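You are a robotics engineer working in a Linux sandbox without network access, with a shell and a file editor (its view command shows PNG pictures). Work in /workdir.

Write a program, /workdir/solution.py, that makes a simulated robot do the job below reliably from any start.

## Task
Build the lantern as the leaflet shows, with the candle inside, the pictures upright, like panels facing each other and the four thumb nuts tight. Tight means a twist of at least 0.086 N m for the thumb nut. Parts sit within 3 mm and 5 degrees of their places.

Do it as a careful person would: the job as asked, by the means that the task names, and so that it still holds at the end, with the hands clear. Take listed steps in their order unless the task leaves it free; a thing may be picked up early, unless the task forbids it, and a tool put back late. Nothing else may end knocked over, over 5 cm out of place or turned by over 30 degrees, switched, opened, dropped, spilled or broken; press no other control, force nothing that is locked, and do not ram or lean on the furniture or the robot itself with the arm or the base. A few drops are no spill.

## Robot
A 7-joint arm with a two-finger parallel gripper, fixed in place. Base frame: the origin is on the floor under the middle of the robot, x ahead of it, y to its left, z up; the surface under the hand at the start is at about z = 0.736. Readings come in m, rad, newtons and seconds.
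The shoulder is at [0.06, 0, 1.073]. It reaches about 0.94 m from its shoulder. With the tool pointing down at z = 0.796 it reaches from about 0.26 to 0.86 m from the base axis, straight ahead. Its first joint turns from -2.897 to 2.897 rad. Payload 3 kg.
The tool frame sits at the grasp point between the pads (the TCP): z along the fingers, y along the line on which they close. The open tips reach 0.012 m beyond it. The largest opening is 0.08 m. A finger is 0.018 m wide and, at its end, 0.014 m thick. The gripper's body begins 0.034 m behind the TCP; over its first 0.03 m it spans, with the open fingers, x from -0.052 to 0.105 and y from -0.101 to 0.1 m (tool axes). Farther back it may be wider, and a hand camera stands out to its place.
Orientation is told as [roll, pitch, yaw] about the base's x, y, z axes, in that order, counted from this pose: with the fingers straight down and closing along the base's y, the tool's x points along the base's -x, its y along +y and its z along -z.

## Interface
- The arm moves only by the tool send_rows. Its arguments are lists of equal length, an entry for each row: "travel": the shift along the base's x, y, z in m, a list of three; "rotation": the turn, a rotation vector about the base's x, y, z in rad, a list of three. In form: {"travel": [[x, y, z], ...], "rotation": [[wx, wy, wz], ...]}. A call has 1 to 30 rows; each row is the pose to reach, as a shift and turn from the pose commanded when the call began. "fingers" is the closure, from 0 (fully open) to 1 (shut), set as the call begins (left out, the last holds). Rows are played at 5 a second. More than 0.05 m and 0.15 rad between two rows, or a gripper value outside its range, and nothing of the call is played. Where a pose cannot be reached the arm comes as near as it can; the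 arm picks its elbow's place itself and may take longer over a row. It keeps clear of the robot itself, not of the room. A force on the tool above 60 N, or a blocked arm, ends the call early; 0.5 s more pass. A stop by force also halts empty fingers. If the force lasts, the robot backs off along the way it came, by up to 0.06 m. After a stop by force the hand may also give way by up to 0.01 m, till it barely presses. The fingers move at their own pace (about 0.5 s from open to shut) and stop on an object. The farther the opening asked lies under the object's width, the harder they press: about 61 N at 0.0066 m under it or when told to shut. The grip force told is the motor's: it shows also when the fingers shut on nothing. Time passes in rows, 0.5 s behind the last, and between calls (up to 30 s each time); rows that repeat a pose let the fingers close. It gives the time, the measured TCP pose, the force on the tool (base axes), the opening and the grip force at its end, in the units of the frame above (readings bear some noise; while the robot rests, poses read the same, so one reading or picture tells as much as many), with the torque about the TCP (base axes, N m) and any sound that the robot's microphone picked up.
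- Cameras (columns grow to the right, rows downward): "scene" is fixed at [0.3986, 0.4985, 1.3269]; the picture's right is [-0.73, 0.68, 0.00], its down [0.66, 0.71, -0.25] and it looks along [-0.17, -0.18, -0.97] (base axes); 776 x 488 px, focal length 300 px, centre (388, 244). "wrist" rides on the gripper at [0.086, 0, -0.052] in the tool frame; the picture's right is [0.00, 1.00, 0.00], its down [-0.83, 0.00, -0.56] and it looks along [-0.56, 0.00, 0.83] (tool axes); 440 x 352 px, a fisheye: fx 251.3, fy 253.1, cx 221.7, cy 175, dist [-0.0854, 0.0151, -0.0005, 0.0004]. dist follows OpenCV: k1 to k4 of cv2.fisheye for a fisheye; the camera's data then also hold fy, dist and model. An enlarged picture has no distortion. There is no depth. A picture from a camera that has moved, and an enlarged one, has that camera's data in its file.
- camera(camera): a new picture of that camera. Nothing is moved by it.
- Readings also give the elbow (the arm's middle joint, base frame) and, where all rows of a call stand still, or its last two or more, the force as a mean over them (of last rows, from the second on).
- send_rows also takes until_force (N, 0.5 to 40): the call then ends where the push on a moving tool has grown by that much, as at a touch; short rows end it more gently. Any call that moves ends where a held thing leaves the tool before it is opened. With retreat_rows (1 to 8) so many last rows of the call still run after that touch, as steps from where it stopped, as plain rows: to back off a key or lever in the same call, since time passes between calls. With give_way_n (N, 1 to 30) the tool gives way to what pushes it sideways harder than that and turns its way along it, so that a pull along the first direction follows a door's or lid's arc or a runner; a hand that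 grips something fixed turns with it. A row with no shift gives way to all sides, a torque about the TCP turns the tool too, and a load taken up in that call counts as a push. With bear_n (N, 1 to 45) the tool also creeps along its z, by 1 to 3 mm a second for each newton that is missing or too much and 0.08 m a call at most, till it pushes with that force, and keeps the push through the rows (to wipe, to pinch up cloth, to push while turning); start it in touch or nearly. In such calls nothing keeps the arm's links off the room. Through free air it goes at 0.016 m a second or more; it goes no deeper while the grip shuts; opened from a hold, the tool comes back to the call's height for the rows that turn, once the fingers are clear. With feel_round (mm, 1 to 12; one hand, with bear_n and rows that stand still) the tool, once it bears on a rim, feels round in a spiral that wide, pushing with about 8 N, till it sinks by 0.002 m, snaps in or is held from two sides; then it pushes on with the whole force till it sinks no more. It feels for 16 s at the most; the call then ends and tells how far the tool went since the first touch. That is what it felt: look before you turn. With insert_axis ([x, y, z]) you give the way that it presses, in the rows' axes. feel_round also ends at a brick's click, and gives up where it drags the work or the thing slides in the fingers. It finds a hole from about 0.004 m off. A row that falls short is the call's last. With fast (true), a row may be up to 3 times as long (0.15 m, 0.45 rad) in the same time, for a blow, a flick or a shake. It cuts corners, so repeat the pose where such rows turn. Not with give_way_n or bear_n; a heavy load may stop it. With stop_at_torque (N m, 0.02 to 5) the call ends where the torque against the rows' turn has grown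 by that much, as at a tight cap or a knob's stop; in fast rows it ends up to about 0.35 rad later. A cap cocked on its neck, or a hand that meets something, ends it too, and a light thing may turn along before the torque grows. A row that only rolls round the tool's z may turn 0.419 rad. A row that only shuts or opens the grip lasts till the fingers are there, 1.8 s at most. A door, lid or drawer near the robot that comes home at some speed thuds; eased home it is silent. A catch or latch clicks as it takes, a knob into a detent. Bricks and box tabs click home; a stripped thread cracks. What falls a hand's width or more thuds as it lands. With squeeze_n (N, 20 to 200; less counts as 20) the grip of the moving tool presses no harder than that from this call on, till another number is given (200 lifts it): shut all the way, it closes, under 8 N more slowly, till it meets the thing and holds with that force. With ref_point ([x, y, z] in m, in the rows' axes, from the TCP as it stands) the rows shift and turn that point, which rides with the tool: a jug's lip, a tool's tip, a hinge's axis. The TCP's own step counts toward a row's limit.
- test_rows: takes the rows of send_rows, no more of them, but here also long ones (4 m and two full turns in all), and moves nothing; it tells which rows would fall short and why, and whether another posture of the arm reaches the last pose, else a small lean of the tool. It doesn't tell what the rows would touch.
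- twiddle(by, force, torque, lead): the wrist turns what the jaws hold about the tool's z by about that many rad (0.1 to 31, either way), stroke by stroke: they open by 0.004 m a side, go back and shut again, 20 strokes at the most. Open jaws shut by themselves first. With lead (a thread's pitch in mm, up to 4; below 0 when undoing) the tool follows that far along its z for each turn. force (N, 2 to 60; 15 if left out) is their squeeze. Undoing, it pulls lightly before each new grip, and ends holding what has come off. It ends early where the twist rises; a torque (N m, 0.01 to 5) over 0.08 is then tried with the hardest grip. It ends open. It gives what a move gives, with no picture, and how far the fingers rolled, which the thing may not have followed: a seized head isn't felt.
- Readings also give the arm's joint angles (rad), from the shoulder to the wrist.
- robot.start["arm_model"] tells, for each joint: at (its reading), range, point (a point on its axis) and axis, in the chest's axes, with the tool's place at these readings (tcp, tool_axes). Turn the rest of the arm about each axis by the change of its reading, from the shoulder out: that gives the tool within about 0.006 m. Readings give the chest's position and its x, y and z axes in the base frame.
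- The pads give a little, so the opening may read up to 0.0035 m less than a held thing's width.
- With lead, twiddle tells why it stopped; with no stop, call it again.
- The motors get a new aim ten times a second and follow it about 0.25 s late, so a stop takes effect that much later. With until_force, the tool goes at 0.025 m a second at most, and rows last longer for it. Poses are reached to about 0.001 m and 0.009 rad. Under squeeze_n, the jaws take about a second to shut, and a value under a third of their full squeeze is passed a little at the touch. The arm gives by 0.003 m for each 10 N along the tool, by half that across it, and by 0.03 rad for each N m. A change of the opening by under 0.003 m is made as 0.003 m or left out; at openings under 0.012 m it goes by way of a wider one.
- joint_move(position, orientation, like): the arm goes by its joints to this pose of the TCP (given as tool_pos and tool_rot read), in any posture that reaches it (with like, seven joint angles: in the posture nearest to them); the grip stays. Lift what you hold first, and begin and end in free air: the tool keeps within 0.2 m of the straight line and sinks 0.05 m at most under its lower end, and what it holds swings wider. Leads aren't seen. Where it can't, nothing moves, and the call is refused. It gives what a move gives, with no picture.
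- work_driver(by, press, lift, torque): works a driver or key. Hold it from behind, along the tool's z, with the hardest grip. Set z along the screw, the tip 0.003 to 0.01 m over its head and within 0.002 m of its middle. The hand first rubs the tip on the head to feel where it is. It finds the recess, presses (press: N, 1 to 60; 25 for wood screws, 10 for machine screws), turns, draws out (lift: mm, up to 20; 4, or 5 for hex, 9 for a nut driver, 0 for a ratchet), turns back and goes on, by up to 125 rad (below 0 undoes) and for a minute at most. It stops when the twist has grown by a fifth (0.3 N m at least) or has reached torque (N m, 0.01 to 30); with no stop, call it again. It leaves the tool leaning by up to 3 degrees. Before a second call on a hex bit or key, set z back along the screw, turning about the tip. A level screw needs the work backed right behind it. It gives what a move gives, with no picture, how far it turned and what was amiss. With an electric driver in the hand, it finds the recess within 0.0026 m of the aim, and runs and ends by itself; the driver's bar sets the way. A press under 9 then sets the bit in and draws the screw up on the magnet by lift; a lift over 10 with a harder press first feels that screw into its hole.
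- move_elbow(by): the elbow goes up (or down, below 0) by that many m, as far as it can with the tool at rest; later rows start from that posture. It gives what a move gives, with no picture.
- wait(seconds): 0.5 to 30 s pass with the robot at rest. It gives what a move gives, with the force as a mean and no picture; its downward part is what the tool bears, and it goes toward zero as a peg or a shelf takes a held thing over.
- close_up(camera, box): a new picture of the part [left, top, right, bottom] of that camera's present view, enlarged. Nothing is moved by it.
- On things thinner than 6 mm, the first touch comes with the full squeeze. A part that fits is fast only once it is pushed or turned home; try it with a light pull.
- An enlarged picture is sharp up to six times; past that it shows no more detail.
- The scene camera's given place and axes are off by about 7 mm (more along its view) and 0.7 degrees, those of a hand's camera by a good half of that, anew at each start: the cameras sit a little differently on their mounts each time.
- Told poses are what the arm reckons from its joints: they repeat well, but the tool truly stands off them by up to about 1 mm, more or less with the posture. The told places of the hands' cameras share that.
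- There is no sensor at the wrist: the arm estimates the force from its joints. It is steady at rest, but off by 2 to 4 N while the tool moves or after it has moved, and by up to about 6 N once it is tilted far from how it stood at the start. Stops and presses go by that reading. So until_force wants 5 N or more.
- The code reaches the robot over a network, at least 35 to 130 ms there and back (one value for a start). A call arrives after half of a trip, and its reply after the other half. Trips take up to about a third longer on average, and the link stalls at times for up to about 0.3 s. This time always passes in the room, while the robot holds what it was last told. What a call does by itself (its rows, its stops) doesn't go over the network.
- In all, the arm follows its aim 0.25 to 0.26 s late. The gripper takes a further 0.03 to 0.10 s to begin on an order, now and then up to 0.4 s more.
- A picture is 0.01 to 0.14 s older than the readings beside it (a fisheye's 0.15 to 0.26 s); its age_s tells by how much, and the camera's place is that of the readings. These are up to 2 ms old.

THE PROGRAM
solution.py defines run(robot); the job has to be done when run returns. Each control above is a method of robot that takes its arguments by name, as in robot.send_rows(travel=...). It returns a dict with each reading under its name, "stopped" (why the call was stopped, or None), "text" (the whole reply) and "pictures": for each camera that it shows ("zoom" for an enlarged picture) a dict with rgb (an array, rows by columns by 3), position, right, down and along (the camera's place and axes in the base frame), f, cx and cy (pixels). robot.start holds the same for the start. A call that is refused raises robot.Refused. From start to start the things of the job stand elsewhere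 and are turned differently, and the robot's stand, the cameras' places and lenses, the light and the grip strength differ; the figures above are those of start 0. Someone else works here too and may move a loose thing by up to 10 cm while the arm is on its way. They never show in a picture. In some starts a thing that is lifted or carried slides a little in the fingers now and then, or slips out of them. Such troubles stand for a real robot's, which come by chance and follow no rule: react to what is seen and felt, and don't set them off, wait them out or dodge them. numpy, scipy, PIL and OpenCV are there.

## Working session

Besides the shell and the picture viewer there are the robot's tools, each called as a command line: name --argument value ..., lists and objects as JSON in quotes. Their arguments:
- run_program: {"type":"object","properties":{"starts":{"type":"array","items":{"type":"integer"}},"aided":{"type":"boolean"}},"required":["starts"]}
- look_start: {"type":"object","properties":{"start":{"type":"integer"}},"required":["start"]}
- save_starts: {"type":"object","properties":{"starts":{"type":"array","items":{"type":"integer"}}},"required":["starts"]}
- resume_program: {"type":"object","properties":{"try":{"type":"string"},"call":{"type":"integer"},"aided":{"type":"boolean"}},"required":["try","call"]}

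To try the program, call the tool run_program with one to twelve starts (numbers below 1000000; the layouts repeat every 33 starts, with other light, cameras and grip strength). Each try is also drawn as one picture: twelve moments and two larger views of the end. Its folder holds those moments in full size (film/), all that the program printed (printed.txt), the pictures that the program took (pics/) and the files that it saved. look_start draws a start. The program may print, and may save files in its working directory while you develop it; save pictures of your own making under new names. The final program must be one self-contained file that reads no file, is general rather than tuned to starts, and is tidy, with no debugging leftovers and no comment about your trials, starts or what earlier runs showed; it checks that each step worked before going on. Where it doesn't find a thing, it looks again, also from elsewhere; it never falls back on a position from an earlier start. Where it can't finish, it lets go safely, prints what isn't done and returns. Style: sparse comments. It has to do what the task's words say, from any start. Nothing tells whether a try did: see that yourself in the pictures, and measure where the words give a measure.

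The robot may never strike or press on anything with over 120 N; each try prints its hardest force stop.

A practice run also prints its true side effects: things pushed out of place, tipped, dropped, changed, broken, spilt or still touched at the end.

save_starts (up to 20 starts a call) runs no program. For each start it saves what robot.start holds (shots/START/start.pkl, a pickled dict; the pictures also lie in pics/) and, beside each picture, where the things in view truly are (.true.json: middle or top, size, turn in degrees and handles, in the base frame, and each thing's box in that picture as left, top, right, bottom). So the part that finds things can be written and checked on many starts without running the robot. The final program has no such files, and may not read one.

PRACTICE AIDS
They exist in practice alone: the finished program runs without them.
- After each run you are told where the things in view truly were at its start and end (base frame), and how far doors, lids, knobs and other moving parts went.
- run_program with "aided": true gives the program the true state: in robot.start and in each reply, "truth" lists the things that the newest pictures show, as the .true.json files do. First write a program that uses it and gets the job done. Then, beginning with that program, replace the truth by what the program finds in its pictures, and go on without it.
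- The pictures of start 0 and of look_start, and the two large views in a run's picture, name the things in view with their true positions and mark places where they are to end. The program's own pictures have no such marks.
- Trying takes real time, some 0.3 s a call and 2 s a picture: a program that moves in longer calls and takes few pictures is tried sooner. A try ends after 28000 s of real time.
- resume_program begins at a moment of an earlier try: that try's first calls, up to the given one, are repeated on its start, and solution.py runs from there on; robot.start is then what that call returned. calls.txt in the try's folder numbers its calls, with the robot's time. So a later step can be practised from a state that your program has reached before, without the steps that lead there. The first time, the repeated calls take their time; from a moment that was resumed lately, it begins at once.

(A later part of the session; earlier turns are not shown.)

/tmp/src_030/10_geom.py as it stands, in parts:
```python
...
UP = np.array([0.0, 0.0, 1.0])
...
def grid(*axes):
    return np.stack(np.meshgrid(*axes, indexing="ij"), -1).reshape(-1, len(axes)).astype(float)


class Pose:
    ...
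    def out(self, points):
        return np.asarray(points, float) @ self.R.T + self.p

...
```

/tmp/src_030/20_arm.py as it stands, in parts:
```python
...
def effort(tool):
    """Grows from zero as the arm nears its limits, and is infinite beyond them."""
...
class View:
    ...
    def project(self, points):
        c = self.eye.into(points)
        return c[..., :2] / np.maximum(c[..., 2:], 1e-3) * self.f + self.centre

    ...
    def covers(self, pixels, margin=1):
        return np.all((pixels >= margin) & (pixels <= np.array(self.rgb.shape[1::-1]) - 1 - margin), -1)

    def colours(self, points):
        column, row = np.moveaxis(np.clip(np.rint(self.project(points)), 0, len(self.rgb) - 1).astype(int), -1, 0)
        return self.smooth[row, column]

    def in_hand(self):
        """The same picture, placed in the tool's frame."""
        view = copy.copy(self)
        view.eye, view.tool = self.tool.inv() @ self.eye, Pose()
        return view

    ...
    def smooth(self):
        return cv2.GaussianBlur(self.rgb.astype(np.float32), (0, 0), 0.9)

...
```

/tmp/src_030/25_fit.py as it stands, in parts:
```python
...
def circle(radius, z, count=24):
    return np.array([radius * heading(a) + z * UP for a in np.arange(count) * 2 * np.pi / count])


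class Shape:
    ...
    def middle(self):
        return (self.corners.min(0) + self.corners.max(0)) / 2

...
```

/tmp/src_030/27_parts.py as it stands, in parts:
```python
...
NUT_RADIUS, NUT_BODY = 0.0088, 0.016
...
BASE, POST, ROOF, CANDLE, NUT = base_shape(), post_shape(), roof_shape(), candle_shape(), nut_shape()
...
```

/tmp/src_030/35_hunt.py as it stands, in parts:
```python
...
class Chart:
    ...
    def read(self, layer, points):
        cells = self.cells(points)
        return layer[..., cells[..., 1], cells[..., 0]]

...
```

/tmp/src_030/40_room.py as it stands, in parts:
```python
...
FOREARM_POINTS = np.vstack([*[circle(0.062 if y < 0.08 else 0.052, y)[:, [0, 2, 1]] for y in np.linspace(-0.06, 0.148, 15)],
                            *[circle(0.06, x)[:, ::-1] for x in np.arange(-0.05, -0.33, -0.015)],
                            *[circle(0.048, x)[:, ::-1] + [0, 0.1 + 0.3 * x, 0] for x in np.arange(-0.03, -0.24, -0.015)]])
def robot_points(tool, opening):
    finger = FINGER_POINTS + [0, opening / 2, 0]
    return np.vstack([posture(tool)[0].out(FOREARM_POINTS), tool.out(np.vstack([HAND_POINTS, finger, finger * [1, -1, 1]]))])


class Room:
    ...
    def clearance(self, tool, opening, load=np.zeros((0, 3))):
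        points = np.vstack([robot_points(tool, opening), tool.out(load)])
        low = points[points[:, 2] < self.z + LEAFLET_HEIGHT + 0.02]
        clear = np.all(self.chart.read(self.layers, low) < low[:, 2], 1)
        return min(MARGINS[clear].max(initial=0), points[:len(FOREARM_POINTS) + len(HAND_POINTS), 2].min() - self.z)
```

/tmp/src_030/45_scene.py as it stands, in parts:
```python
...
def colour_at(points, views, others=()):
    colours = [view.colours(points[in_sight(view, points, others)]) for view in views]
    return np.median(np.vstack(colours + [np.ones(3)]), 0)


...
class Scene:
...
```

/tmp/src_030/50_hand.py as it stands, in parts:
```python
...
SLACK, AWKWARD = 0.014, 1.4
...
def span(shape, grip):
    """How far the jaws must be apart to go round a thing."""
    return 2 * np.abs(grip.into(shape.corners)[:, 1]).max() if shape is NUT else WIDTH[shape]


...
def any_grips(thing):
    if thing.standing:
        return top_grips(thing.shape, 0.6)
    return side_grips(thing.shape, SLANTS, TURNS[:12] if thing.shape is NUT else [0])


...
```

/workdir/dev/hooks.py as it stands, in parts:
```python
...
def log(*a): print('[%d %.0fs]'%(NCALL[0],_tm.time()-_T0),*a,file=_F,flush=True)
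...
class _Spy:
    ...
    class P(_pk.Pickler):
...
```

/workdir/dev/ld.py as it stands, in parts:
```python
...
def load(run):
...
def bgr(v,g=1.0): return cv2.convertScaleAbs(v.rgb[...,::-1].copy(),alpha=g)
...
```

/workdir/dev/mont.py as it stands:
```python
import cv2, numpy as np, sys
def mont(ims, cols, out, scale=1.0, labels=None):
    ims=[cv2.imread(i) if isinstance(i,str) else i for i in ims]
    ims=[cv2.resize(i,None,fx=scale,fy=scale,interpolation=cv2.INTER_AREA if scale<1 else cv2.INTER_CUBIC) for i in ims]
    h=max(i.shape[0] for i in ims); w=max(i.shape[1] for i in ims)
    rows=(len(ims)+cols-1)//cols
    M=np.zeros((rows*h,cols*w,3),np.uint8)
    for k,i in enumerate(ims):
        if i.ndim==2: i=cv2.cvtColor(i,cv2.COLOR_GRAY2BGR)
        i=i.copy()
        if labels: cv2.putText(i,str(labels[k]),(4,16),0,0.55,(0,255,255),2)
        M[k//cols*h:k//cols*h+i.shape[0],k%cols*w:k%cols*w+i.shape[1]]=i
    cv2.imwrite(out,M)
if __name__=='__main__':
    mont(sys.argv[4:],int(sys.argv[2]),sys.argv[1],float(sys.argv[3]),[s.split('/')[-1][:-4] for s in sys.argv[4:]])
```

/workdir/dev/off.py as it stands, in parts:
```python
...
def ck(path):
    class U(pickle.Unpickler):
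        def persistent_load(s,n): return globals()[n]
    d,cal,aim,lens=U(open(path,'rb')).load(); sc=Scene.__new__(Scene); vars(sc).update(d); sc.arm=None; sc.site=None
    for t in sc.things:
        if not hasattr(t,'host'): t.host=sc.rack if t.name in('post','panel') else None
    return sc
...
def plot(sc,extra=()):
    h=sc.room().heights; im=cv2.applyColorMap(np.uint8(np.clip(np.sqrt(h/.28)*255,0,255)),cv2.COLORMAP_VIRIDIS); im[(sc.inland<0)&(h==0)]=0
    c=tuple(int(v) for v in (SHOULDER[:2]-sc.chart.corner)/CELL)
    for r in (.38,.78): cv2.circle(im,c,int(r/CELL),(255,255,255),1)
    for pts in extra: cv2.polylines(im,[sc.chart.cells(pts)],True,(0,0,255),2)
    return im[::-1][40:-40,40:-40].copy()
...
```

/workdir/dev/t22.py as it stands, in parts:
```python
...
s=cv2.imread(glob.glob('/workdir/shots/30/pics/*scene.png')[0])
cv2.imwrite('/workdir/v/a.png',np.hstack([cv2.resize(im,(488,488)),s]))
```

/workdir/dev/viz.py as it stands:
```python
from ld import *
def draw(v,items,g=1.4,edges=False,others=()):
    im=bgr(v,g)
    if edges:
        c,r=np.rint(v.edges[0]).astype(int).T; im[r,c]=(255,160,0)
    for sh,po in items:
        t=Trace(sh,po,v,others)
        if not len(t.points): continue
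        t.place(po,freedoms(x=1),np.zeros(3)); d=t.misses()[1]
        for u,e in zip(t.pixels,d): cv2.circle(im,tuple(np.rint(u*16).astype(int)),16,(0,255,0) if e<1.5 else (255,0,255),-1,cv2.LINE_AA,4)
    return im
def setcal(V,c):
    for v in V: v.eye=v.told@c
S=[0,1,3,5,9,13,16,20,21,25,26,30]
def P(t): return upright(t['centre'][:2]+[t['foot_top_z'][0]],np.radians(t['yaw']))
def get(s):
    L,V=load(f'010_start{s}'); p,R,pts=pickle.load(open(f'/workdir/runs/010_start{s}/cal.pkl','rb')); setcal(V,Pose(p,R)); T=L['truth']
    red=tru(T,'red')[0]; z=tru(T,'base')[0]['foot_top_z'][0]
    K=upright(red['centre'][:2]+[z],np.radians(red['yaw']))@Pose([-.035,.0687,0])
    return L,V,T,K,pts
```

```bash
cd /workdir && cat > dev/t23.py <<'E'
from off import *
import glob,re
ims=[]
for s in (18,23,27,31):
    f=max(glob.glob(f'/workdir/runs/030_start{s}/ck*.pkl'),key=lambda f:int(re.findall(r'ck(\d+)',f)[0]))
    sc=ck(f); n=[t for t in sc.nuts if not t.host][0]
    L=pickle.load(open(f'/workdir/runs/030_start{s}/log.pkl','rb')); T=L['truths'][-1][1]
    print(s,n.middle.round(3),round(n.pose.tilt,2),[x['centre'] for x in T if 'nut' in x['name']],sc.z)
    room=sc.room(n)
    r=[(effort(n.pose@g),room.clearance(n.pose@g,span(NUT,g)+SLACK)) for g,c in any_grips(n)]
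    r=np.array(r); print(' reach',np.isfinite(r[:,0]).sum(),'clear',(r[:,1]>=.002).sum(),'both',(np.isfinite(r[:,0])&(r[:,1]>=.002)).sum(),len(r))
    ims.append(plot(sc,[n.middle+circle(.02,0,8)]))
mont(ims,4,'/workdir/v/a.png',1,[18,23,27,31])
E
cd dev && timeout 200 python3 t23.py; cd ..; cat src/25_fit.py | sed -n 95,210p; cat src/35_hunt.py
```

```text
18 [0.469 0.525 0.768] 1.57 [[0.469, 0.548, 0.898], [0.471, 0.416, 0.901], [0.515, 0.51, 0.901], [0.42, 0.554, 0.901]] 0.7356740179171128
 reach 141 clear 0 both 0 216
23 [0.689 0.038 0.742] 1.57 [[0.689, 0.037, 0.743], [0.6, 0.296, 0.899], [0.658, 0.21, 0.899], [0.572, 0.152, 0.899]] 0.733568443516019
 reach 143 clear 0 both 0 216
27 [0.649 0.3   0.774] 0.0 [[0.57, 0.24, 0.904], [0.65, 0.306, 0.904], [0.584, 0.387, 0.904], [0.555, 0.164, 0.748]] 0.738488308202026
 reach 229 clear 0 both 0 312
31 [0.666 0.528 0.756] 1.57 [[0.542, 0.599, 0.912], [0.665, 0.53, 0.756], [0.439, 0.611, 0.912], [0.531, 0.496, 0.912]] 0.7473349773017766
 reach 48 clear 0 both 0 216


FINGER = finger_shape()


def in_sight(view, points, others=()):
    """Which points lie in the picture, behind neither the hand nor the other (shape, pose) pairs."""
    seen = view.covers(view.project(points), 3)
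    local, eye = view.tool.into(points), view.tool.into(view.eye.p)
    seen &= local[:, 2] - eye[2] > 0.33 * (eye[0] - local[:, 0])
    gap = np.array([0, view.opening / 2, 0])
    for mirror in ([1, 1, 1], [1, -1, 1]):
        seen[seen] = ~FINGER.hides(local[seen] * mirror - gap, eye * mirror - gap, 0.0008)
    for shape, pose in others:
        seen[seen] = ~shape.hides(pose.into(points[seen]), pose.into(view.eye.p), 0.0005)
    return seen


def freedoms(x=0.0, y=0.0, z=0.0, rx=0.0, ry=0.0, rz=0.0):
    """How far a thing may be shifted and turned, along the axes that its pose is given in."""
    sizes = np.array([x, y, z, rx, ry, rz])
    return np.diag(sizes)[sizes > 0]


def turning(axes, angle):
    return np.c_[0 * axes, angle * axes]


class Trace:
    """A shape's visible edge samples in one view."""

    def __init__(self, shape, pose, view, others):
        eye = pose.into(view.eye.p)
        points, tangents = shape.outline(eye)
        seen = ~shape.hides(points, eye, -0.00005) & in_sight(view, pose.out(points), others)
        seen &= norm(np.cross(tangents, unit(points - eye))) > 0.2
        self.view, self.points, self.tangents = view, points[seen], tangents[seen]

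    def place(self, pose, free, pivot):
        view, world = self.view, pose.out(self.points)
        self.pixels = view.project(world)
        self.normals = unit(view.project(pose.out(self.points + 1e-5 * self.tangents)) - self.pixels) @ [[0, 1], [-1, 0]]
        self.bins = np.rint(bearing(self.normals.T) * 8 / np.pi).astype(int) % 8
        self.scale = view.f / view.eye.into(world)[:, 2]
        flow = free[:, None, :3] + np.cross(free[:, None, 3:], self.points - pivot)
        self.flow = (view.project(pose.out(self.points + 1e-3 * flow)) - self.pixels) * 1e3

    def look_up(self, table, pixels):
        column, row = np.moveaxis(np.clip(np.rint(pixels), 0, table.shape[1] - 1).astype(np.int32), -1, 0)
        return table[self.bins, row, column]

    def votes(self, steps, tolerance):
        distance = self.look_up(self.view.edge_maps[0], self.pixels + np.tensordot(steps, self.flow, 1))
        return np.maximum(0, 1 - distance / (1.5 + tolerance * self.scale)).sum(-1)

    def misses(self):
        offset = self.view.edges[0][self.look_up(self.view.edge_maps[1], self.pixels)] - self.pixels
        across = np.sum(offset * self.normals, 1)
        return across, np.maximum(np.abs(across), norm(offset) - 1.5)


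def best_of(fits):
    return max(fits, key=lambda result: result[1], default=(None, 0.0))


def fit(shape, pose, views, free, others=(), pivot=(0, 0, 0), step=None, tries=4):
    """The pose within the given freedoms that best explains the edges seen, and the share it explains."""
    pivot, free = np.array(pivot, float), np.c_[free[:, :3] @ pose.R, free[:, 3:] @ pose.R]
    step = step or min(0.0015, shape.spacing / 2)

    def moved(start, amounts):
        twist = amounts @ free
        return start @ Pose().turned(twist[3:], pivot).shifted(twist[:3])

    def traces_at(at):
        return [t for t in (Trace(shape, at, view, others) for view in views) if len(t.points) and len(t.view.edges[1])]

    def refine(amounts):
        at = moved(pose, amounts)
        traces = traces_at(at)
        if sum(len(t.points) for t in traces) < 8:
            return at, 0.0
        for tolerance in step * np.array([1.2, 1.2, 0.8, 0.5, 0.3, 0.2, 0.2]):
            matrix, vector, hits = np.eye(len(free)) * STIFFNESS, -STIFFNESS * amounts, []
            for t in traces:
                t.place(at, free, pivot)
                across, distance = t.misses()
                weight = np.maximum(0, 1 - (distance / (1.3 + tolerance * t.scale)) ** 2) ** 2
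                slope = np.sum(t.flow * t.normals, 2)
                matrix += (slope * weight) @ slope.T
                vector += (slope * weight) @ across
                hits.append(weight)
            change = np.linalg.solve(matrix, vector)
            at, amounts = moved(at, change), amounts + change
        return at, np.concatenate(hits).mean()

    traces = traces_at(pose)
    if not traces:
        return pose, 0.0
    lever = np.vstack([t.points for t in traces]) - pivot
    spans = np.array([np.percentile(norm(f[:3] + np.cross(f[3:], lever)), 80) for f in free])
    while np.prod(2 * np.rint(spans / step) + 1) > 30000:
        step *= 1.15
    steps = grid(*[np.linspace(-1, 1, 2 * n + 1) * (n > 0) for n in np.rint(spans / step).astype(int)])
    votes = np.zeros(len(steps))
    for t in traces:
        t.place(pose, free, pivot)
        votes += np.concatenate([t.votes(steps[i:i + 2000], step) for i in range(0, len(steps), 2000)])
    results = []
    while len(results) < tries and votes.max() >= 0:
        best = steps[votes.argmax()]
        results.append(refine(best))
        votes[norm((steps - best) * spans) < 1.9 * step] = -1
    return best_of(results)


# ---------------------------------------------------------------- finding things anywhere on the table

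CELL, DIRECTIONS = 0.002, 12


def disc(radius):
    size = 2 * round(radius / CELL) + 1
    return cv2.getStructuringElement(cv2.MORPH_ELLIPSE, (size, size))


class Chart:
    """A square grid over a part of the table."""

    def __init__(self, middle, half):
        self.corner, self.size = middle[:2] - half, round(2 * half / CELL)

    def cells(self, points):
        return np.clip(np.rint((points[..., :2] - self.corner) / CELL), 0, self.size - 1).astype(np.int32)

    def read(self, layer, points):
        cells = self.cells(points)
        return layer[..., cells[..., 1], cells[..., 0]]

    def points(self, z):
        steps = np.arange(self.size) * CELL
        return grid(self.corner[1] + steps, self.corner[0] + steps, [z])[:, [1, 0, 2]]

    def layer(self, values):
        return np.reshape(values, (self.size, self.size) + np.shape(values)[1:])

    def blank(self):
        return np.zeros((self.size, self.size), np.float32)

    def patch(self, corners):
        return cv2.fillConvexPoly(self.blank(), cv2.convexHull(self.cells(corners)), 1)

    def edge_evidence(self, views, z):
        """For each direction and cell, the share of the views that show a level edge at that height."""
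        total, cover = np.zeros((DIRECTIONS, self.size, self.size), np.float32), self.blank()
        for view in views:
            pixels, angle = view.edges
            points = view.on_level(pixels, z)
            along = bearing((view.on_level(pixels + np.c_[-np.sin(angle), np.cos(angle)], z) - points).T)
            for k in range(DIRECTIONS):
                cells, marks = self.cells(points[np.abs(wrap(along - k * np.pi / DIRECTIONS, np.pi)) < 0.27]), self.blank()
                marks[cells[:, 1], cells[:, 0]] = 1
                total[k] += np.minimum(1, 2.5 * cv2.GaussianBlur(marks, (0, 0), 0.9))
            cover += self.patch(view.on_level(grid([0, len(view.rgb)], [0, len(view.rgb)]), z))
        total /= np.maximum(cover, 0.7 * cover.max() + 1e-3)
        return [layer - cv2.blur(layer, (7, 7)) for layer in total]


def hunt(shape, resting, period, views, chart, z, count):
    """Likely poses of a thing that rests like that and looks the same after a turn by period."""
    eye = resting.into(resting.p + UP * 10)
    points, tangents = shape.outline(eye)
    seen = ~shape.hides(points, eye, -0.00005) & (np.abs(tangents @ resting.R[2]) < 0.6)
    chosen = np.flatnonzero(seen)[::1 + seen.sum() // 200]
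    points, tangents = resting.out(points[chosen]), tangents[chosen] @ resting.R.T
    levels = np.rint(points[:, 2] / 0.004)
    evidence = {level: chart.edge_evidence(views, z + points[levels == level, 2].mean())
                for level in set(levels) if np.mean(levels == level) > 0.1}
    pad = int(norm(points[:, :2]).max() / CELL) + 2
    inner = chart.size - 2 * pad
    best, best_yaw = chart.blank(), chart.blank()
    for yaw in np.arange(0, period, 1.8 / pad):
        R, score = turn(UP * yaw), np.zeros((inner, inner), np.float32)
        directions = np.rint(bearing(R @ tangents.T) * DIRECTIONS / np.pi).astype(int) % DIRECTIONS
        for (x, y, _), direction, level in zip(np.rint(points @ R.T / CELL).astype(int) + pad, directions, levels):
            if level in evidence:
                score += evidence[level][direction][y:y + inner, x:x + inner]
        score = np.pad(score, pad)
        best_yaw[score > best] = yaw
        best = np.maximum(best, score)
    peaks = np.flatnonzero((best == cv2.dilate(best, disc(0.012))) & (best > 0))
    places = chart.points(z)
    peaks = peaks[np.argsort(-best.flat[peaks])[:count]]
    return [upright(places[i], best_yaw.flat[i]) @ resting for i in peaks]
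```

View /workdir/v/a.png

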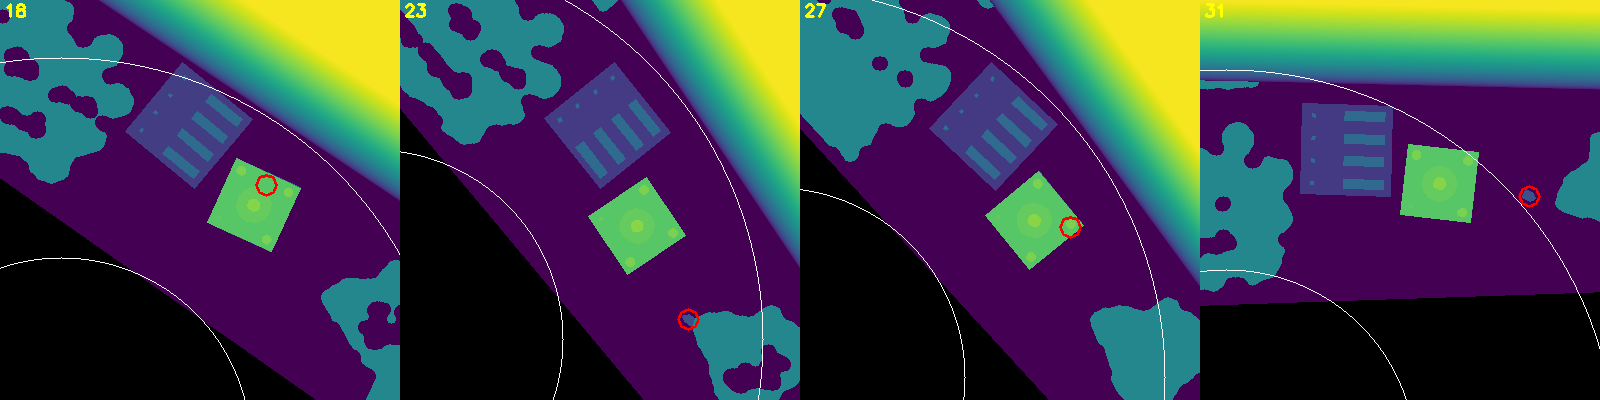

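```bash
cd /workdir/dev && cat > t24.py <<'E'
from off import *
import glob,re
s=31
f=max(glob.glob(f'/workdir/runs/030_start{s}/ck*.pkl'),key=lambda f:int(re.findall(r'ck(\d+)',f)[0]))
sc=ck(f); n=[t for t in sc.nuts if not t.host][0]
print(n.pose.R.round(2)); room=sc.room(n)
print(sc.chart.read(room.heights,n.middle),sc.chart.read(sc.fixed,n.middle))
for t in sc.things: print(t.name,t.middle.round(3),t.host and t.host.name)
E
timeout 100 python3 t24.py; cd ..; ls runs/030_start23/film; sed -n 1,95p src/25_fit.py; cat src/27_parts.py
```

```text
[[ 0.44 -0.    0.9 ]
 [ 0.9   0.   -0.44]
 [ 0.    1.    0.  ]]
0.0 0.0
rack [0.3   0.62  0.764] None
post [0.543 0.598 0.829] base
post [0.44  0.611 0.829] base
post [0.531 0.495 0.829] base
post [0.428 0.507 0.829] base
panel [0.491 0.605 0.831] base
panel [0.434 0.559 0.831] base
panel [0.48  0.501 0.831] base
panel [0.537 0.547 0.831] base
base [0.486 0.553 0.828] None
roof [0.485 0.553 0.914] base
candle [0.486 0.553 0.8  ] base
nut [0.531 0.496 0.917] base
nut [0.543 0.599 0.917] base
nut [0.44  0.611 0.917] base
nut [0.666 0.528 0.756] None
00_0s.png
01_39s.png
02_114s.png
03_168s.png
04_240s.png
05_377s.png
06_519s.png
07_793s.png
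08_992s.png
09_1188s.png
10_1511s.png
11_1781s.png
# ---------------------------------------------------------------- shapes and their fit to pictures

STIFFNESS = 8
SQUARE = np.array([[1, 1, 0], [-1, 1, 0], [-1, -1, 0], [1, -1, 0]], float)


def circle(radius, z, count=24):
    return np.array([radius * heading(a) + z * UP for a in np.arange(count) * 2 * np.pi / count])


class Shape:
    """Sampled edges, turned surfaces with moving outlines, and convex solids that hide things."""

    def __init__(self, spacing):
        self.spacing = spacing
        self.points, self.tangents = np.zeros((0, 3)), np.zeros((0, 3))
        self.turned = np.zeros((0, 5))
        self.solids = []

    def line(self, a, b, spacing=None):
        a, b = np.array(a, float), np.array(b, float)
        count = max(2, round(norm(b - a) / (spacing or self.spacing)))
        self.points = np.vstack([self.points, a + np.outer((np.arange(count) + 0.5) / count, b - a)])
        self.tangents = np.vstack([self.tangents, np.tile(unit(b - a), (count, 1))])

    def loop(self, corners, spacing=None):
        for a, b in zip(corners, np.roll(corners, -1, 0)):
            self.line(a, b, spacing)

    def ring(self, radius, z, count, at=(0, 0, 0)):
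        self.points = np.vstack([self.points, circle(radius, z, count) + at])
        self.tangents = np.vstack([self.tangents, np.cross(UP, circle(1, 0, count))])

    def solid(self, corners):
        self.solids.append((np.array(corners), np.unique(ConvexHull(corners).equations.round(7), axis=0)))

    def block(self, low, high):
        self.solid(grid(*zip(low, high)))

    def box(self, half, height, at=Pose()):
        foot, top = at.out(SQUARE * half), at.out(SQUARE * half + UP * height)
        self.loop(top)
        self.loop(foot)
        for a, b in zip(foot, top):
            self.line(a, b)
        self.solid(np.vstack([foot, top]))
        return self

    def lathe(self, profile, at=(0, 0, 0), spacing=None):
        for (r0, z0), (r1, z1) in zip(profile, profile[1:]):
            count = round((z1 - z0) / (spacing or self.spacing))
            for t in (np.arange(count) + 0.5) / max(count, 1):
                row = [at[0], at[1], z0 + t * (z1 - z0), r0 + t * (r1 - r0), (r1 - r0) / (z1 - z0)]
                self.turned = np.vstack([self.turned, row])
        self.solid(np.vstack([circle(r, z, 16) for r, z in profile]) + at)

    @cached_property
    def corners(self):
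        return np.vstack([corners for corners, _ in self.solids])

    @cached_property
    def middle(self):
        return (self.corners.min(0) + self.corners.max(0)) / 2

    def outline(self, eye):
        centre, radius, slope = self.turned[:, :3], self.turned[:, 3:4], self.turned[:, 4:]
        sight = (eye - centre) * [1, 1, 0]
        cosine = (radius + slope * (eye[2] - centre[:, 2:])) / (norm(sight)[:, None] + 1e-9)
        seen = np.abs(cosine[:, 0]) < 0.95
        points, tangents = [self.points], [self.tangents]
        for side in (1, -1):
            outward = cosine * unit(sight) + side * np.sqrt(np.abs(1 - cosine ** 2)) * np.cross(UP, unit(sight))
            points.append((centre + radius * outward)[seen])
            tangents.append(unit(UP + slope * outward)[seen])
        return np.vstack(points), np.vstack(tangents)

    def holds(self, point, margin):
        return any((planes[:, :3] @ point + planes[:, 3]).max() < margin for _, planes in self.solids)

    def hides(self, points, eye, margin):
        hidden = np.zeros(len(points), bool)
        for _, planes in self.solids:
            start = points @ planes[:, :3].T + planes[:, 3] - margin
            rate = (eye - points) @ planes[:, :3].T + 1e-12
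            cut = -start / rate
            hidden |= np.where(rate < 0, cut, 0).max(1, initial=0) < np.where(rate > 0, cut, 1).min(1, initial=1)
        return hidden


def finger_shape():
    shape = Shape(0)
    shape.block([-0.009, 0, -0.006], [0.009, 0.0125, 0.0122])
    shape.solid(np.vstack([grid([-0.0105, 0.0105], [0.007, 0.015], [0.003]), grid([-0.0105, 0.0105], [0.012, 0.027], [-0.02, -0.04])]))
    return shape

# ---------------------------------------------------------------- the parts, each with its origin under its middle

PLATE, SEAT, STUD_FOOT, ROD_TOP = 0.024, 0.020, 0.153, 0.162
RODS = SQUARE * 0.052
POST_LENGTH, PANEL_HEIGHT, ROOF_PLATE, BOARD = 0.125, 0.12, 0.008, 0.008
POST_TOP = SEAT + POST_LENGTH
ROOF_TOP = POST_TOP + ROOF_PLATE
PANEL_HALF = np.array([0.045, 0.0015, 0])
NUT_RADIUS, NUT_BODY = 0.0088, 0.016


def base_shape():
    shape = Shape(0.008).box(0.07, PLATE)
    shape.ring(0.02, PLATE, 32)
    for rod in RODS:
        shape.loop(rod + SQUARE * 0.0106 + UP * PLATE, 0.004)
        shape.lathe([(0.0028, PLATE), (0.0028, 0.152)], rod)
        shape.lathe([(0.003, 0.152), (0.003, 0.161), (0.002, ROD_TOP)], rod, 0.003)
        shape.ring(0.002, ROD_TOP, 10, rod)
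    return shape


def stud_shape():
    shape = Shape(0.001)
    shape.lathe([(0.003, -0.008), (0.003, -0.001), (0.002, 0)])
    shape.ring(0.002, 0, 12)
    return shape


def post_shape():
    shape = Shape(0.012)
    side = [[0.01, -0.01, 0], [0.01, -0.0021, 0], [0.0058, -0.0021, 0], [0.0058, 0.0021, 0], [0.01, 0.0021, 0]]
    section = np.vstack([upright([0, 0, 0], k * QUARTER).out(side) for k in range(4)])
    for z in (0, POST_LENGTH):
        shape.loop(section + UP * z, 0.002)
        shape.ring(0.0033, z, 16)
    for corner in section[np.abs(section).max(1) > 0.009]:
        shape.line(corner, corner + UP * POST_LENGTH)
    shape.block([-0.0058, -0.0058, 0], [0.0058, 0.0058, POST_LENGTH])
    for corner in SQUARE:
        shape.block(corner * 0.0021, corner * 0.01 + UP * POST_LENGTH)
    return shape


def panel_shape():
    shape = Shape(0.005).box(PANEL_HALF, PANEL_HEIGHT)
    for corner in grid([-PANEL_HALF[0], PANEL_HALF[0]], [0.001], [0, PANEL_HEIGHT]):
        shape.line(corner, corner * [1, -1, 1], 0.0002)
    return shape


def roof_shape():
    shape = Shape(0.006).box(0.07, ROOF_PLATE)
    for rod in RODS:
        shape.ring(0.0036, ROOF_PLATE, 16, rod)
    shape.ring(0.036, ROOF_PLATE, 24)
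    shape.solid(np.vstack([circle(0.035, ROOF_PLATE, 12), circle(0.008, 0.02, 12)]))
    shape.lathe([(0.01, 0.027), (0.012, 0.029), (0.012, 0.042), (0.01, 0.045)], spacing=0.006)
    return shape


def candle_shape():
    shape = Shape(0.004)
    shape.lathe([(0.0191, 0), (0.0191, 0.048)])
    for radius, z, count in (0.0191, 0, 32), (0.0191, 0.0485, 24), (0.016, 0.0497, 16):
        shape.ring(radius, z, count)
    shape.lathe([(0.002, 0.046), (0.0044, 0.0536), (0.001, 0.066)], spacing=0.003)
    return shape


def pads_shape(opening):
    shape = Shape(0.0005)
    edges = [(0.0095, -0.005), (0.0095, 0.0095)], [(0.001, 0.0099), (0.0135, 0.01)], [(0.001, -0.0054), (0.0135, -0.0054)]
    for side, ends in itertools.product((1, -1), edges):
        shape.line(*[[0.00875, side * (opening / 2 + y), z] for y, z in ends])
    return shape


def nut_shape():
    shape = Shape(0.0015)
    shape.lathe([(NUT_RADIUS, 0), (NUT_RADIUS, NUT_BODY), (0.004, 0.021)])
    shape.lathe([(0.004, 0.021), (0.002, 0.024)])
    for radius, z, count in (NUT_RADIUS, 0, 32), (0.0032, 0, 10), (NUT_RADIUS, NUT_BODY, 16), (0.002, 0.024, 10):
        shape.ring(radius, z, count)
    return shape


SLOT, RACK_ROWS = 0.025, np.arange(4) * 0.045 - 0.0675
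RACK_POSTS = [Pose([-0.067, y, BOARD]) for y in RACK_ROWS]
RACK_PANELS = [Pose([0.035, y + 0.0005, BOARD], turn([0.033, 0, 0])) for y in RACK_ROWS]


def rack_shape(filled):
    shape = Shape(0.012).box(0.09, BOARD)
    for post, panel in zip(RACK_POSTS, RACK_PANELS):
        shape.block(panel.p - [0.04, 0.009, 0], panel.p + [0.04, 0.009, SLOT])
        shape.block(post.p - [0.003, 0.003, 0], post.p + [0.003, 0.003, SLOT])
        if filled:
            shape.box(0.01, POST_LENGTH, post)
            shape.box(PANEL_HALF, PANEL_HEIGHT, panel)
    return shape


BASE, POST, ROOF, CANDLE, NUT = base_shape(), post_shape(), roof_shape(), candle_shape(), nut_shape()
STUD, PANEL, RACK, FULL_RACK = stud_shape(), panel_shape(), rack_shape(False), rack_shape(True)
```

```bash
cd /workdir/dev && cat >> t24.py <<'E'
for g,c in any_grips(n)[48:60]:
    tool=n.pose@g; P=robot_points(tool,.035); bad=sc.chart.read(room.layers[0],P)>=P[:,2]
    i=np.flatnonzero(bad); print(tool.p.round(3),round(np.pi-tool.tilt,2),round(effort(tool),2),len(i),i[:3],len(FOREARM_POINTS),P[i[:1]].round(3),room.clearance(tool,.035))
E
timeout 100 python3 t24.py | tail -12
```

```text
[0.667 0.528 0.761] 0.0 inf 7 [209 233 328] 1152 [[0.534 0.49  0.918]] 0.0
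[0.667 0.528 0.761] 0.0 inf 7 [209 233 328] 1152 [[0.534 0.49  0.918]] 0.0
[0.667 0.528 0.761] 0.0 inf 7 [209 233 328] 1152 [[0.534 0.49  0.918]] 0.0
[0.667 0.528 0.761] 0.0 inf 7 [209 233 328] 1152 [[0.534 0.49  0.918]] 0.0
[0.667 0.528 0.761] 0.0 inf 7 [209 233 328] 1152 [[0.534 0.49  0.918]] 0.0
[0.667 0.528 0.761] 0.0 inf 15 [209 233 328] 1152 [[0.534 0.49  0.918]] 0.0
[0.667 0.528 0.761] 0.0 inf 39 [209 233 328] 1152 [[0.534 0.49  0.918]] 0.0
[0.667 0.528 0.761] 0.0 inf 66 [209 233 328] 1152 [[0.534 0.49  0.918]] 0.0
[0.667 0.528 0.761] 0.0 inf 71 [209 233 328] 1152 [[0.534 0.49  0.918]] 0.0
[0.667 0.528 0.761] 0.0 inf 59 [209 233 328] 1152 [[0.534 0.49  0.918]] 0.0
[0.667 0.528 0.761] 0.0 inf 32 [209 233 328] 1152 [[0.534 0.49  0.918]] 0.0
[0.667 0.528 0.761] 0.0 inf 7 [209 233 328] 1152 [[0.534 0.49  0.918]] 0.0
```

```bash
cd /workdir/dev && cat > t25.py <<'E'
from off import *
import glob,re
ims=[];lab=[]
for s,c,p in (23,789,(0.689,0.037,.743)),(27,780,(0.555,0.164,.748)),(18,470,(0.402,0.517,0.901)),(31,650,(.665,.53,.756)):
    L,V=load(f'030_start{s}'); p=np.array(p)
    idx=[i for i,m in enumerate(L['views']) if c-27<=m['call']<=c and m['box'][2]-m['box'][0]>150]
    vs=[V[i] for i in idx]; vs=[v for v in vs if v.covers(v.project(p),30)]
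    for k in range(6):
        if k<len(vs):
            v=vs[k*len(vs)//6 if len(vs)>6 else k]; u=v.project(p); ims.append(cv2.resize(cv2.getRectSubPix(bgr(v,1.3),(130,130),tuple(map(float,u))),None,fx=2,fy=2,interpolation=cv2.INTER_CUBIC))
        else: ims.append(np.zeros((260,260,3),np.uint8))
        lab.append(s)
mont(ims,6,'/workdir/v/a.png',1,lab)
E
timeout 200 python3 t25.py; cat ld.py
```

```text
import sys,glob,pickle,time,os
sys.path.insert(0,'/workdir/dev')
from mont import mont
for _f in sorted(glob.glob('/workdir/src/*.py')): exec(compile(open(_f).read(),_f,'exec'))
np.set_printoptions(suppress=True,linewidth=160,precision=4)
def load(run):
    L=pickle.load(open((run if run.startswith('/') else f'/workdir/runs/{run}')+'/log.pkl','rb'))
    class Lazy:
        def __init__(s): s.c={}
        def __len__(s): return len(L['views'])
        def __getitem__(s,i):
            if isinstance(i,slice): return [s[j] for j in range(len(s))[i]]
            i=range(len(s))[i]
            if i not in s.c:
                p=dict(L['views'][i])
                if 'jpg' in p: p['rgb']=cv2.imdecode(p['jpg'],1)
                v=View(p,Pose(*L['cal']) if 'cal' in L else Pose()); v.tag=p['tag']; v.opening=p['opening']; v.meta=p; s.c[i]=v
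            return s.c[i]
    return L,Lazy()
def tru(T,n): return [x for x in T if n in x['name']]
def bgr(v,g=1.0): return cv2.convertScaleAbs(v.rgb[...,::-1].copy(),alpha=g)
def mm(v): return np.round(np.array(v)*1e3,1).tolist()
```

View /workdir/v/a.png

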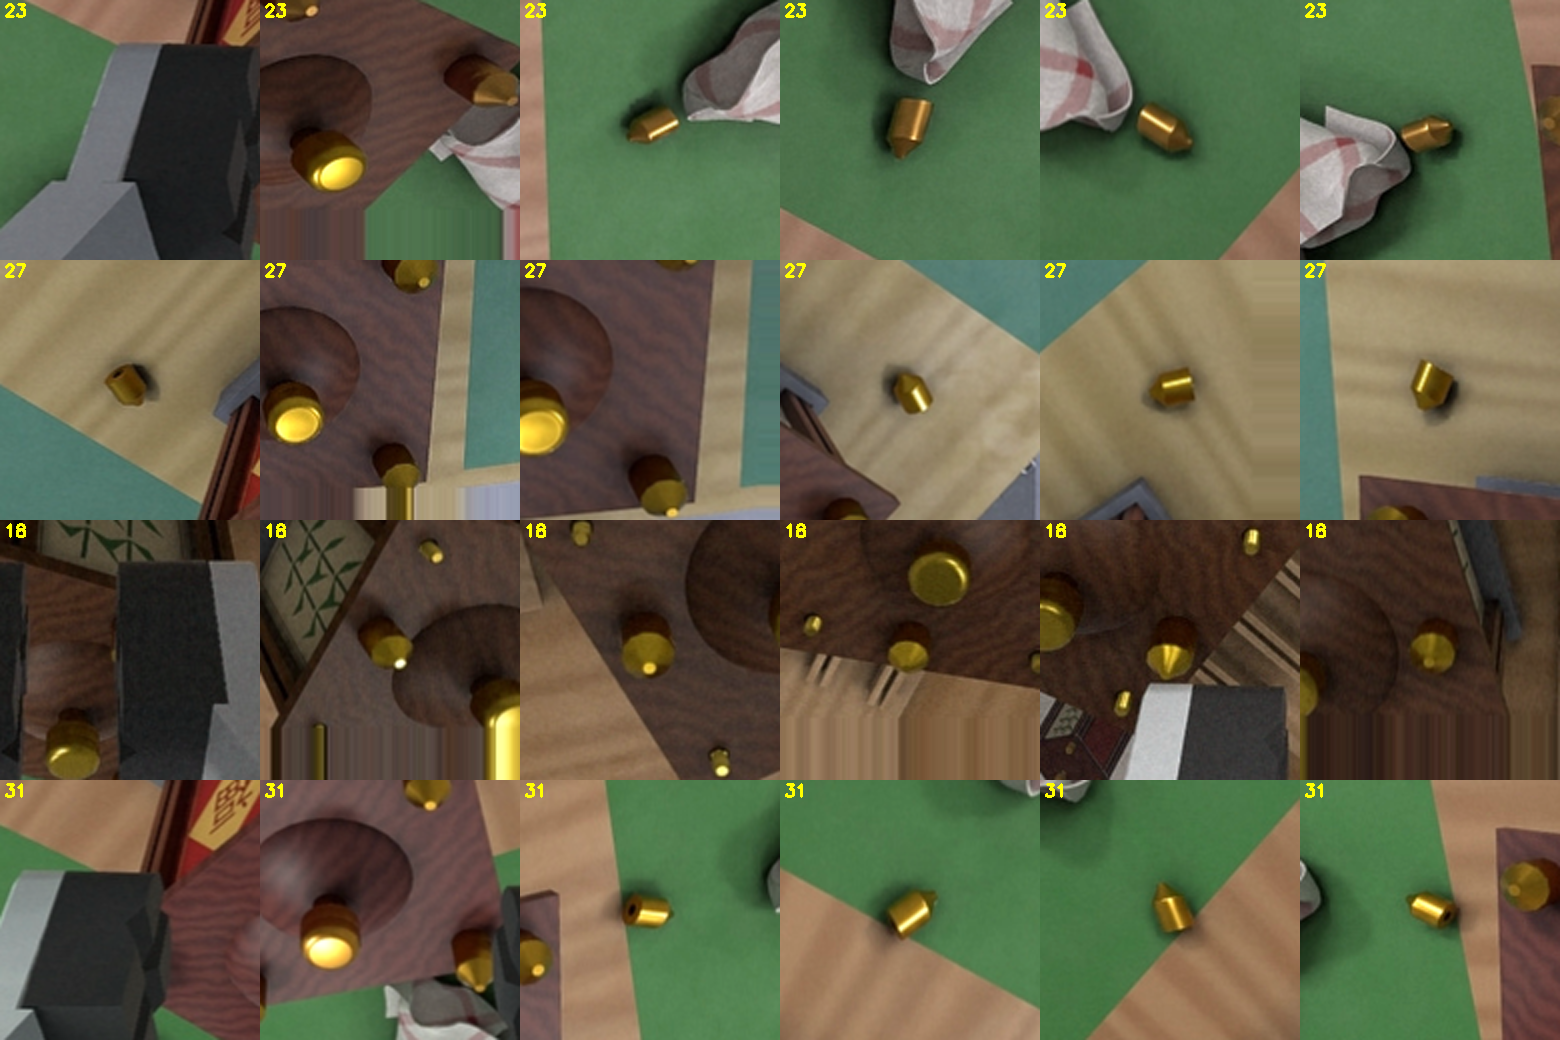

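```bash
cd /workdir/dev && cat > t26.py <<'E'
from off import *
import glob,re
for d in sorted(glob.glob('/workdir/runs/029*')+glob.glob('/workdir/runs/030*')+glob.glob('/workdir/runs/028*')):
    L,V=load(d); v=V[0].in_hand(); 
    P=grid([.0105],[-.061,-.058,.058,.061],[-.02,-.016,-.012])
    c=np.median(v.colours(P),0); g=np.median(v.smooth.reshape(-1,3),0)
    s='%s fing %.2f %.2f (%3d) med %.2f %.2f'%(d[-11:],c[0]/c[1],c[2]/c[1],c[1],g[0]/g[1],g[2]/g[1])
    if 'scene' in L:
        W=[V[i] for i,m in enumerate(L['views'][:40]) if tuple(m['box']) in Scene.TILES]
        th=[(globals()[s_],Pose(p,R)) for n,s_,p,R in L['scene']['things']]
        k=colour_at(th[5][1].out(grid([-0.03, 0.03], [0], [0.09, 0.1, 0.11])),W,[t for t in th if t is not th[5]])+3
        s+=' red %.1f %.1f -> %.1f %.1f nuts'%(k[0]/k[1],k[0]/k[2],*((k/c)[0]/(k/c)[1:]))
        N=np.array([colour_at(t[1].out(UP*NUT_RADIUS)+circle(.004,0,8),W,[u for u in th if u is not t]) for t in th[-4:]])
        for M in N,N/c: s+=' g/b>%.2f g/r %.2f-%.2f'%((M[:,1]/M[:,2]).min(),(M[:,1]/M[:,0]).min(),(M[:,1]/M[:,0]).max())
    print(s)
E
timeout 400 python3 t26.py
```

```text
028_start21 fing 0.93 1.03 ( 68) med 1.08 0.87 red 3.5 2.8 -> 3.8 3.1 nuts g/b>2.71 g/r 0.79-0.80 g/b>2.78 g/r 0.73-0.74
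028_start26 fing 0.92 1.01 (107) med 1.11 0.79 red 2.5 3.7 -> 2.8 4.0 nuts g/b>2.89 g/r 0.87-0.90 g/b>2.93 g/r 0.80-0.83
/028_start5 fing 0.84 1.01 (142) med 0.90 0.76 red 2.2 2.3 -> 2.6 2.8 nuts g/b>2.36 g/r 0.81-0.87 g/b>2.39 g/r 0.68-0.73
029_start10 fing 0.93 0.99 ( 79) med 1.00 0.99 red 2.8 2.8 -> 3.0 3.0 nuts g/b>2.71 g/r 0.70-0.74 g/b>2.67 g/r 0.65-0.69
029_start11 fing 0.91 1.09 (138) med 1.02 0.86 red 2.5 2.4 -> 2.8 2.9 nuts g/b>3.34 g/r 0.78-0.80 g/b>3.63 g/r 0.71-0.72
029_start12 fing 0.90 0.99 (120) med 1.03 0.64 red 2.4 2.5 -> 2.6 2.7 nuts g/b>5.59 g/r 0.81-0.85 g/b>5.51 g/r 0.73-0.76
029_start14 fing 0.93 0.99 ( 72) med 1.11 0.86 red 2.9 2.7 -> 3.1 2.9 nuts g/b>2.91 g/r 0.72-0.77 g/b>2.87 g/r 0.67-0.72
029_start15 fing 1.03 1.07 (111) med 1.22 0.89 red 2.7 2.2 -> 2.6 2.3 nuts g/b>3.51 g/r 0.67-0.68 g/b>3.76 g/r 0.70-0.71
029_start17 fing 0.95 0.91 ( 84) med 1.06 0.79 red 2.7 12.8 -> 2.8 12.3 nuts g/b>4.87 g/r 0.83-0.85 g/b>4.43 g/r 0.79-0.81
/029_start2 fing 0.96 0.95 (114) med 1.16 0.75 red 3.4 3.1 -> 3.6 3.0 nuts g/b>3.93 g/r 0.74-0.75 g/b>3.73 g/r 0.71-0.72
029_start21 fing 0.93 1.03 ( 68) med 1.08 0.87 red 2.7 2.2 -> 2.9 2.5 nuts g/b>2.56 g/r 0.79-0.81 g/b>2.63 g/r 0.74-0.76
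/029_start4 fing 1.02 0.96 ( 85) med 1.21 0.84 red 2.4 3.5 -> 2.4 3.3 nuts g/b>2.74 g/r 0.75-0.79 g/b>2.63 g/r 0.77-0.80
/029_start6 fing 0.91 0.91 ( 81) med 1.02 0.71 red 2.7 2.5 -> 2.9 2.5 nuts g/b>3.08 g/r 0.76-0.79 g/b>2.81 g/r 0.69-0.72
/029_start7 fing 0.96 0.99 (136) med 1.06 0.95 red 3.2 2.8 -> 3.3 2.9 nuts g/b>4.54 g/r 0.80-0.81 g/b>4.48 g/r 0.77-0.78
/029_start8 fing 0.98 0.98 (115) med 1.13 0.75 red 2.6 2.3 -> 2.7 2.3 nuts g/b>2.43 g/r 0.65-0.79 g/b>2.38 g/r 0.64-0.77
030_start12 fing 0.91 0.96 (114) med 1.03 0.64 red 2.5 2.5 -> 2.7 2.7 nuts g/b>4.04 g/r 0.83-0.88 g/b>3.88 g/r 0.75-0.80
030_start18 fing 0.98 1.00 (105) med 1.10 0.82 red 3.0 6.8 -> 3.0 7.0 nuts g/b>5.99 g/r 0.79-0.81 g/b>6.00 g/r 0.78-0.80
030_start19 fing 0.98 0.97 (116) med 1.15 0.83 red 3.0 4.2 -> 3.1 4.2 nuts g/b>2.61 g/r 0.67-0.73 g/b>2.54 g/r 0.66-0.71
030_start22 fing 0.98 1.09 ( 91) med 1.06 0.85 red 3.2 2.6 -> 3.3 2.9 nuts g/b>2.88 g/r 0.75-0.77 g/b>3.13 g/r 0.73-0.75
030_start23 fing 0.99 1.06 ( 87) med 1.04 0.78 red 3.1 3.0 -> 3.1 3.2 nuts g/b>2.29 g/r 0.70-0.71 g/b>2.43 g/r 0.69-0.71
030_start24 fing 0.57 1.23 (129) med 0.65 1.00
030_start27 fing 0.95 1.11 (111) med 1.04 0.87 red 3.0 3.8 -> 3.2 4.4 nuts g/b>4.37 g/r 0.77-0.78 g/b>4.85 g/r 0.74-0.74
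030_start28 fing 0.93 0.98 ( 85) med 0.99 0.80 red 2.3 2.3 -> 2.5 2.5 nuts g/b>4.39 g/r 0.80-0.83 g/b>4.30 g/r 0.74-0.77
030_start29 fing 0.98 0.96 ( 92) med 1.18 0.83 red 2.6 3.5 -> 2.7 3.5 nuts g/b>2.66 g/r 0.77-0.79 g/b>2.55 g/r 0.75-0.78
030_start30 fing 1.00 1.03 (112) med 1.19 0.76 red 3.4 4.2 -> 3.4 4.4 nuts g/b>2.39 g/r 0.68-0.72 g/b>2.47 g/r 0.69-0.72
030_start31 fing 0.95 0.96 (125) med 1.24 0.75 red 2.7 3.2 -> 2.9 3.2 nuts g/b>4.41 g/r 0.74-0.74 g/b>4.22 g/r 0.70-0.70
030_start32 fing 1.05 0.98 ( 96) med 1.06 0.77 red 2.6 3.4 -> 2.5 3.2 nuts g/b>4.05 g/r 0.71-0.73 g/b>3.97 g/r 0.74-0.77
```

```bash
cd /workdir && for r in runs/029* runs/030*; do echo -n "${r#runs/} "; grep -E "twiddle|\] screw_on" $r/log.txt | awk '/screw_on/{printf " "; next} /torque.: 0.17/{printf (/asked for/?"T":"t"); next} /torque.: 0.11/{printf (/asked for/?"L":"l"); next} /torque.: 0.08/{printf (/asked for/?"R":(/stop:  F/?"r":"?")); next} {printf "u"}'; echo; done; grep -h twiddle runs/029*/log.txt runs/030*/log.txt | sed -E 's/.*stop:(.*) F .*/\1/' | sort | uniq -c; grep -h -A6 "'by': 6.0," runs/029*/log.txt runs/030*/log.txt | grep GAP | awk '{printf "%s ",$NF}'
```

```text
029_start10  rrRT rrRT rrRT rrRT RT RtttT RT
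029_start11  rrRtT rrrRT rrRT rrRT RT RuRu    
029_start12  rrRT     
029_start14  rrRtL rrrRT rrRtL     
029_start15  rrRT rrRT rrRttT rrRtT Ru    
029_start17  rrRT rrRT rrrRtT rrrRT RT R    
029_start2  rrrRT rrRtT rrRT     
029_start21  rrRT     
029_start4  rrRtT rrRT rrrRT  rrRT RT RT 
029_start6  rrRtT rrRT rrRT rrrRT RT RT 
029_start7  rrRtT rrRT rrRT rrrRT RT RT 
029_start8  rrrRT rrRT rrRT     
030_start12  rrRT rrrRtT rrrRT rrrRtT RT RT RT
030_start18  rrrRT  rrRT rrRT     
030_start19  rrRT rrrRT  rrrRT ?  RrrRT RT RT RT
030_start22  rrrRtttttttT rrRT rrRtT  rrRttT RtttttT RtttttttT RT
030_start23  rrrRT  rrrRT  rrrRtT     
030_start24 
030_start27  rrRttT rrRT rrrRT     
030_start28  rrrRtT rrRT rrRT rrRT RttT RT RT
030_start29  rrRtT rrRT rrRttT rrRT RtT RtttT RT
030_start30  rrRtttttT rrRttT rrRT rrRtttttT Rtttttttt RttttT Rtttttttt RtttT RtttT
030_start31  rrRtT rrRT rrRtT     
030_start32  rrRttttT rrRtT rrRT rrRT RT RT RT
    277  
      1  the grip shut on nothing
      1  the jaws are shut, and hold nothing
    229  the twist at the wrist rose to the torque asked for
5.3 5.2 5.6 5.3 5.2 5.4 5.5 5.5 5.3 5.6 5.1 5.1 4.8 4.9 5.2 5.4 5.6 4.8 5.6 5.7 5.4 5.1 5.8 5.4 5.3 4.9 5.4 5.5 5.4 5.4 5.5 5.2 4.5 5.3 5.4 6.1 5.7 5.3 5.1 5.0 5.4 5.8 5.1 5.1 5.4 4.4 5.4 5.6 5.6 6.1 5.2 5.2 5.8 5.2 5.7 5.3 5.3 5.3 5.2 5.1 5.4 4.7 5.2 5.0 5.0 5.2 5.8 5.2 5.0 5.4 5.6 5.3 5.1 5.3 5.6 4.7 5.1 5.5 5.2 
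```

```bash
cd /workdir && timeout 100 python3 - <<'E'
import pickle,re
L=pickle.load(open('runs/030_start30/log.pkl','rb'))
for c,t in L['texts']:
    if 'fingers rolled' in t and (c<560 or 820<c<840 or c>940):
        print(c,' '.join(re.findall(r'(?:time|ft_torque|fingers rolled|strokes|stopped): (.*)',t)), re.findall(r'joint angles: (.*)',t)[0][-16:])
E
```

```text
824 1809.3 [0.06, -0.15, -0.05] 0.0 2 the twist at the wrist rose to the torque asked for , 1.208, -0.855]
829 1816.4 [-0.01, -0.12, -0.08] 0.209 1 4, 1.21, -0.661]
832 1821.8 [0.21, -0.22, 0.08] 0.209 1 9, 1.21, -0.476]
835 1827.2 [-0.09, -0.06, 0.09] 0.209 1 3, 1.21, -0.286]
838 1832.9 [-0.08, -0.29, -0.03] 0.209 1 9, 1.21, -0.091]
978 2102.4 [-0.23, -0.03, -0.14] 0.0 2 the twist at the wrist rose to the torque asked for , 1.009, -0.899]
983 2109.8 [-0.03, -0.19, -0.15] 0.209 1 , 1.011, -0.719]
986 2115.2 [-0.36, -0.22, 0.13] 0.209 1 , 1.021, -0.527]
989 2127.3 [-0.24, -0.16, -0.09] 0.192 1 , 1.021, -0.365]
992 2139.0 [-0.01, -0.13, 0.06] 0.017 2 the twist at the wrist rose to the torque asked for , 1.023, -0.264]
1001 2159.0 [-0.19, -0.34, 0.05] 0.0 2 the twist at the wrist rose to the torque asked for , 0.962, -0.871]
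1006 2173.0 [-0.05, -0.15, -0.16] 0.209 2 2, 0.96, -0.674]
1009 2178.8 [0.01, 0.09, -0.08] 0.209 1 , 0.963, -0.482]
1012 2183.6 [0.02, 0.02, -0.13] 0.209 1 , 0.965, -0.298]
1015 2195.3 [-0.07, 0.02, -0.01] 0.017 2 the twist at the wrist rose to the torque asked for , 0.965, -0.202]
```

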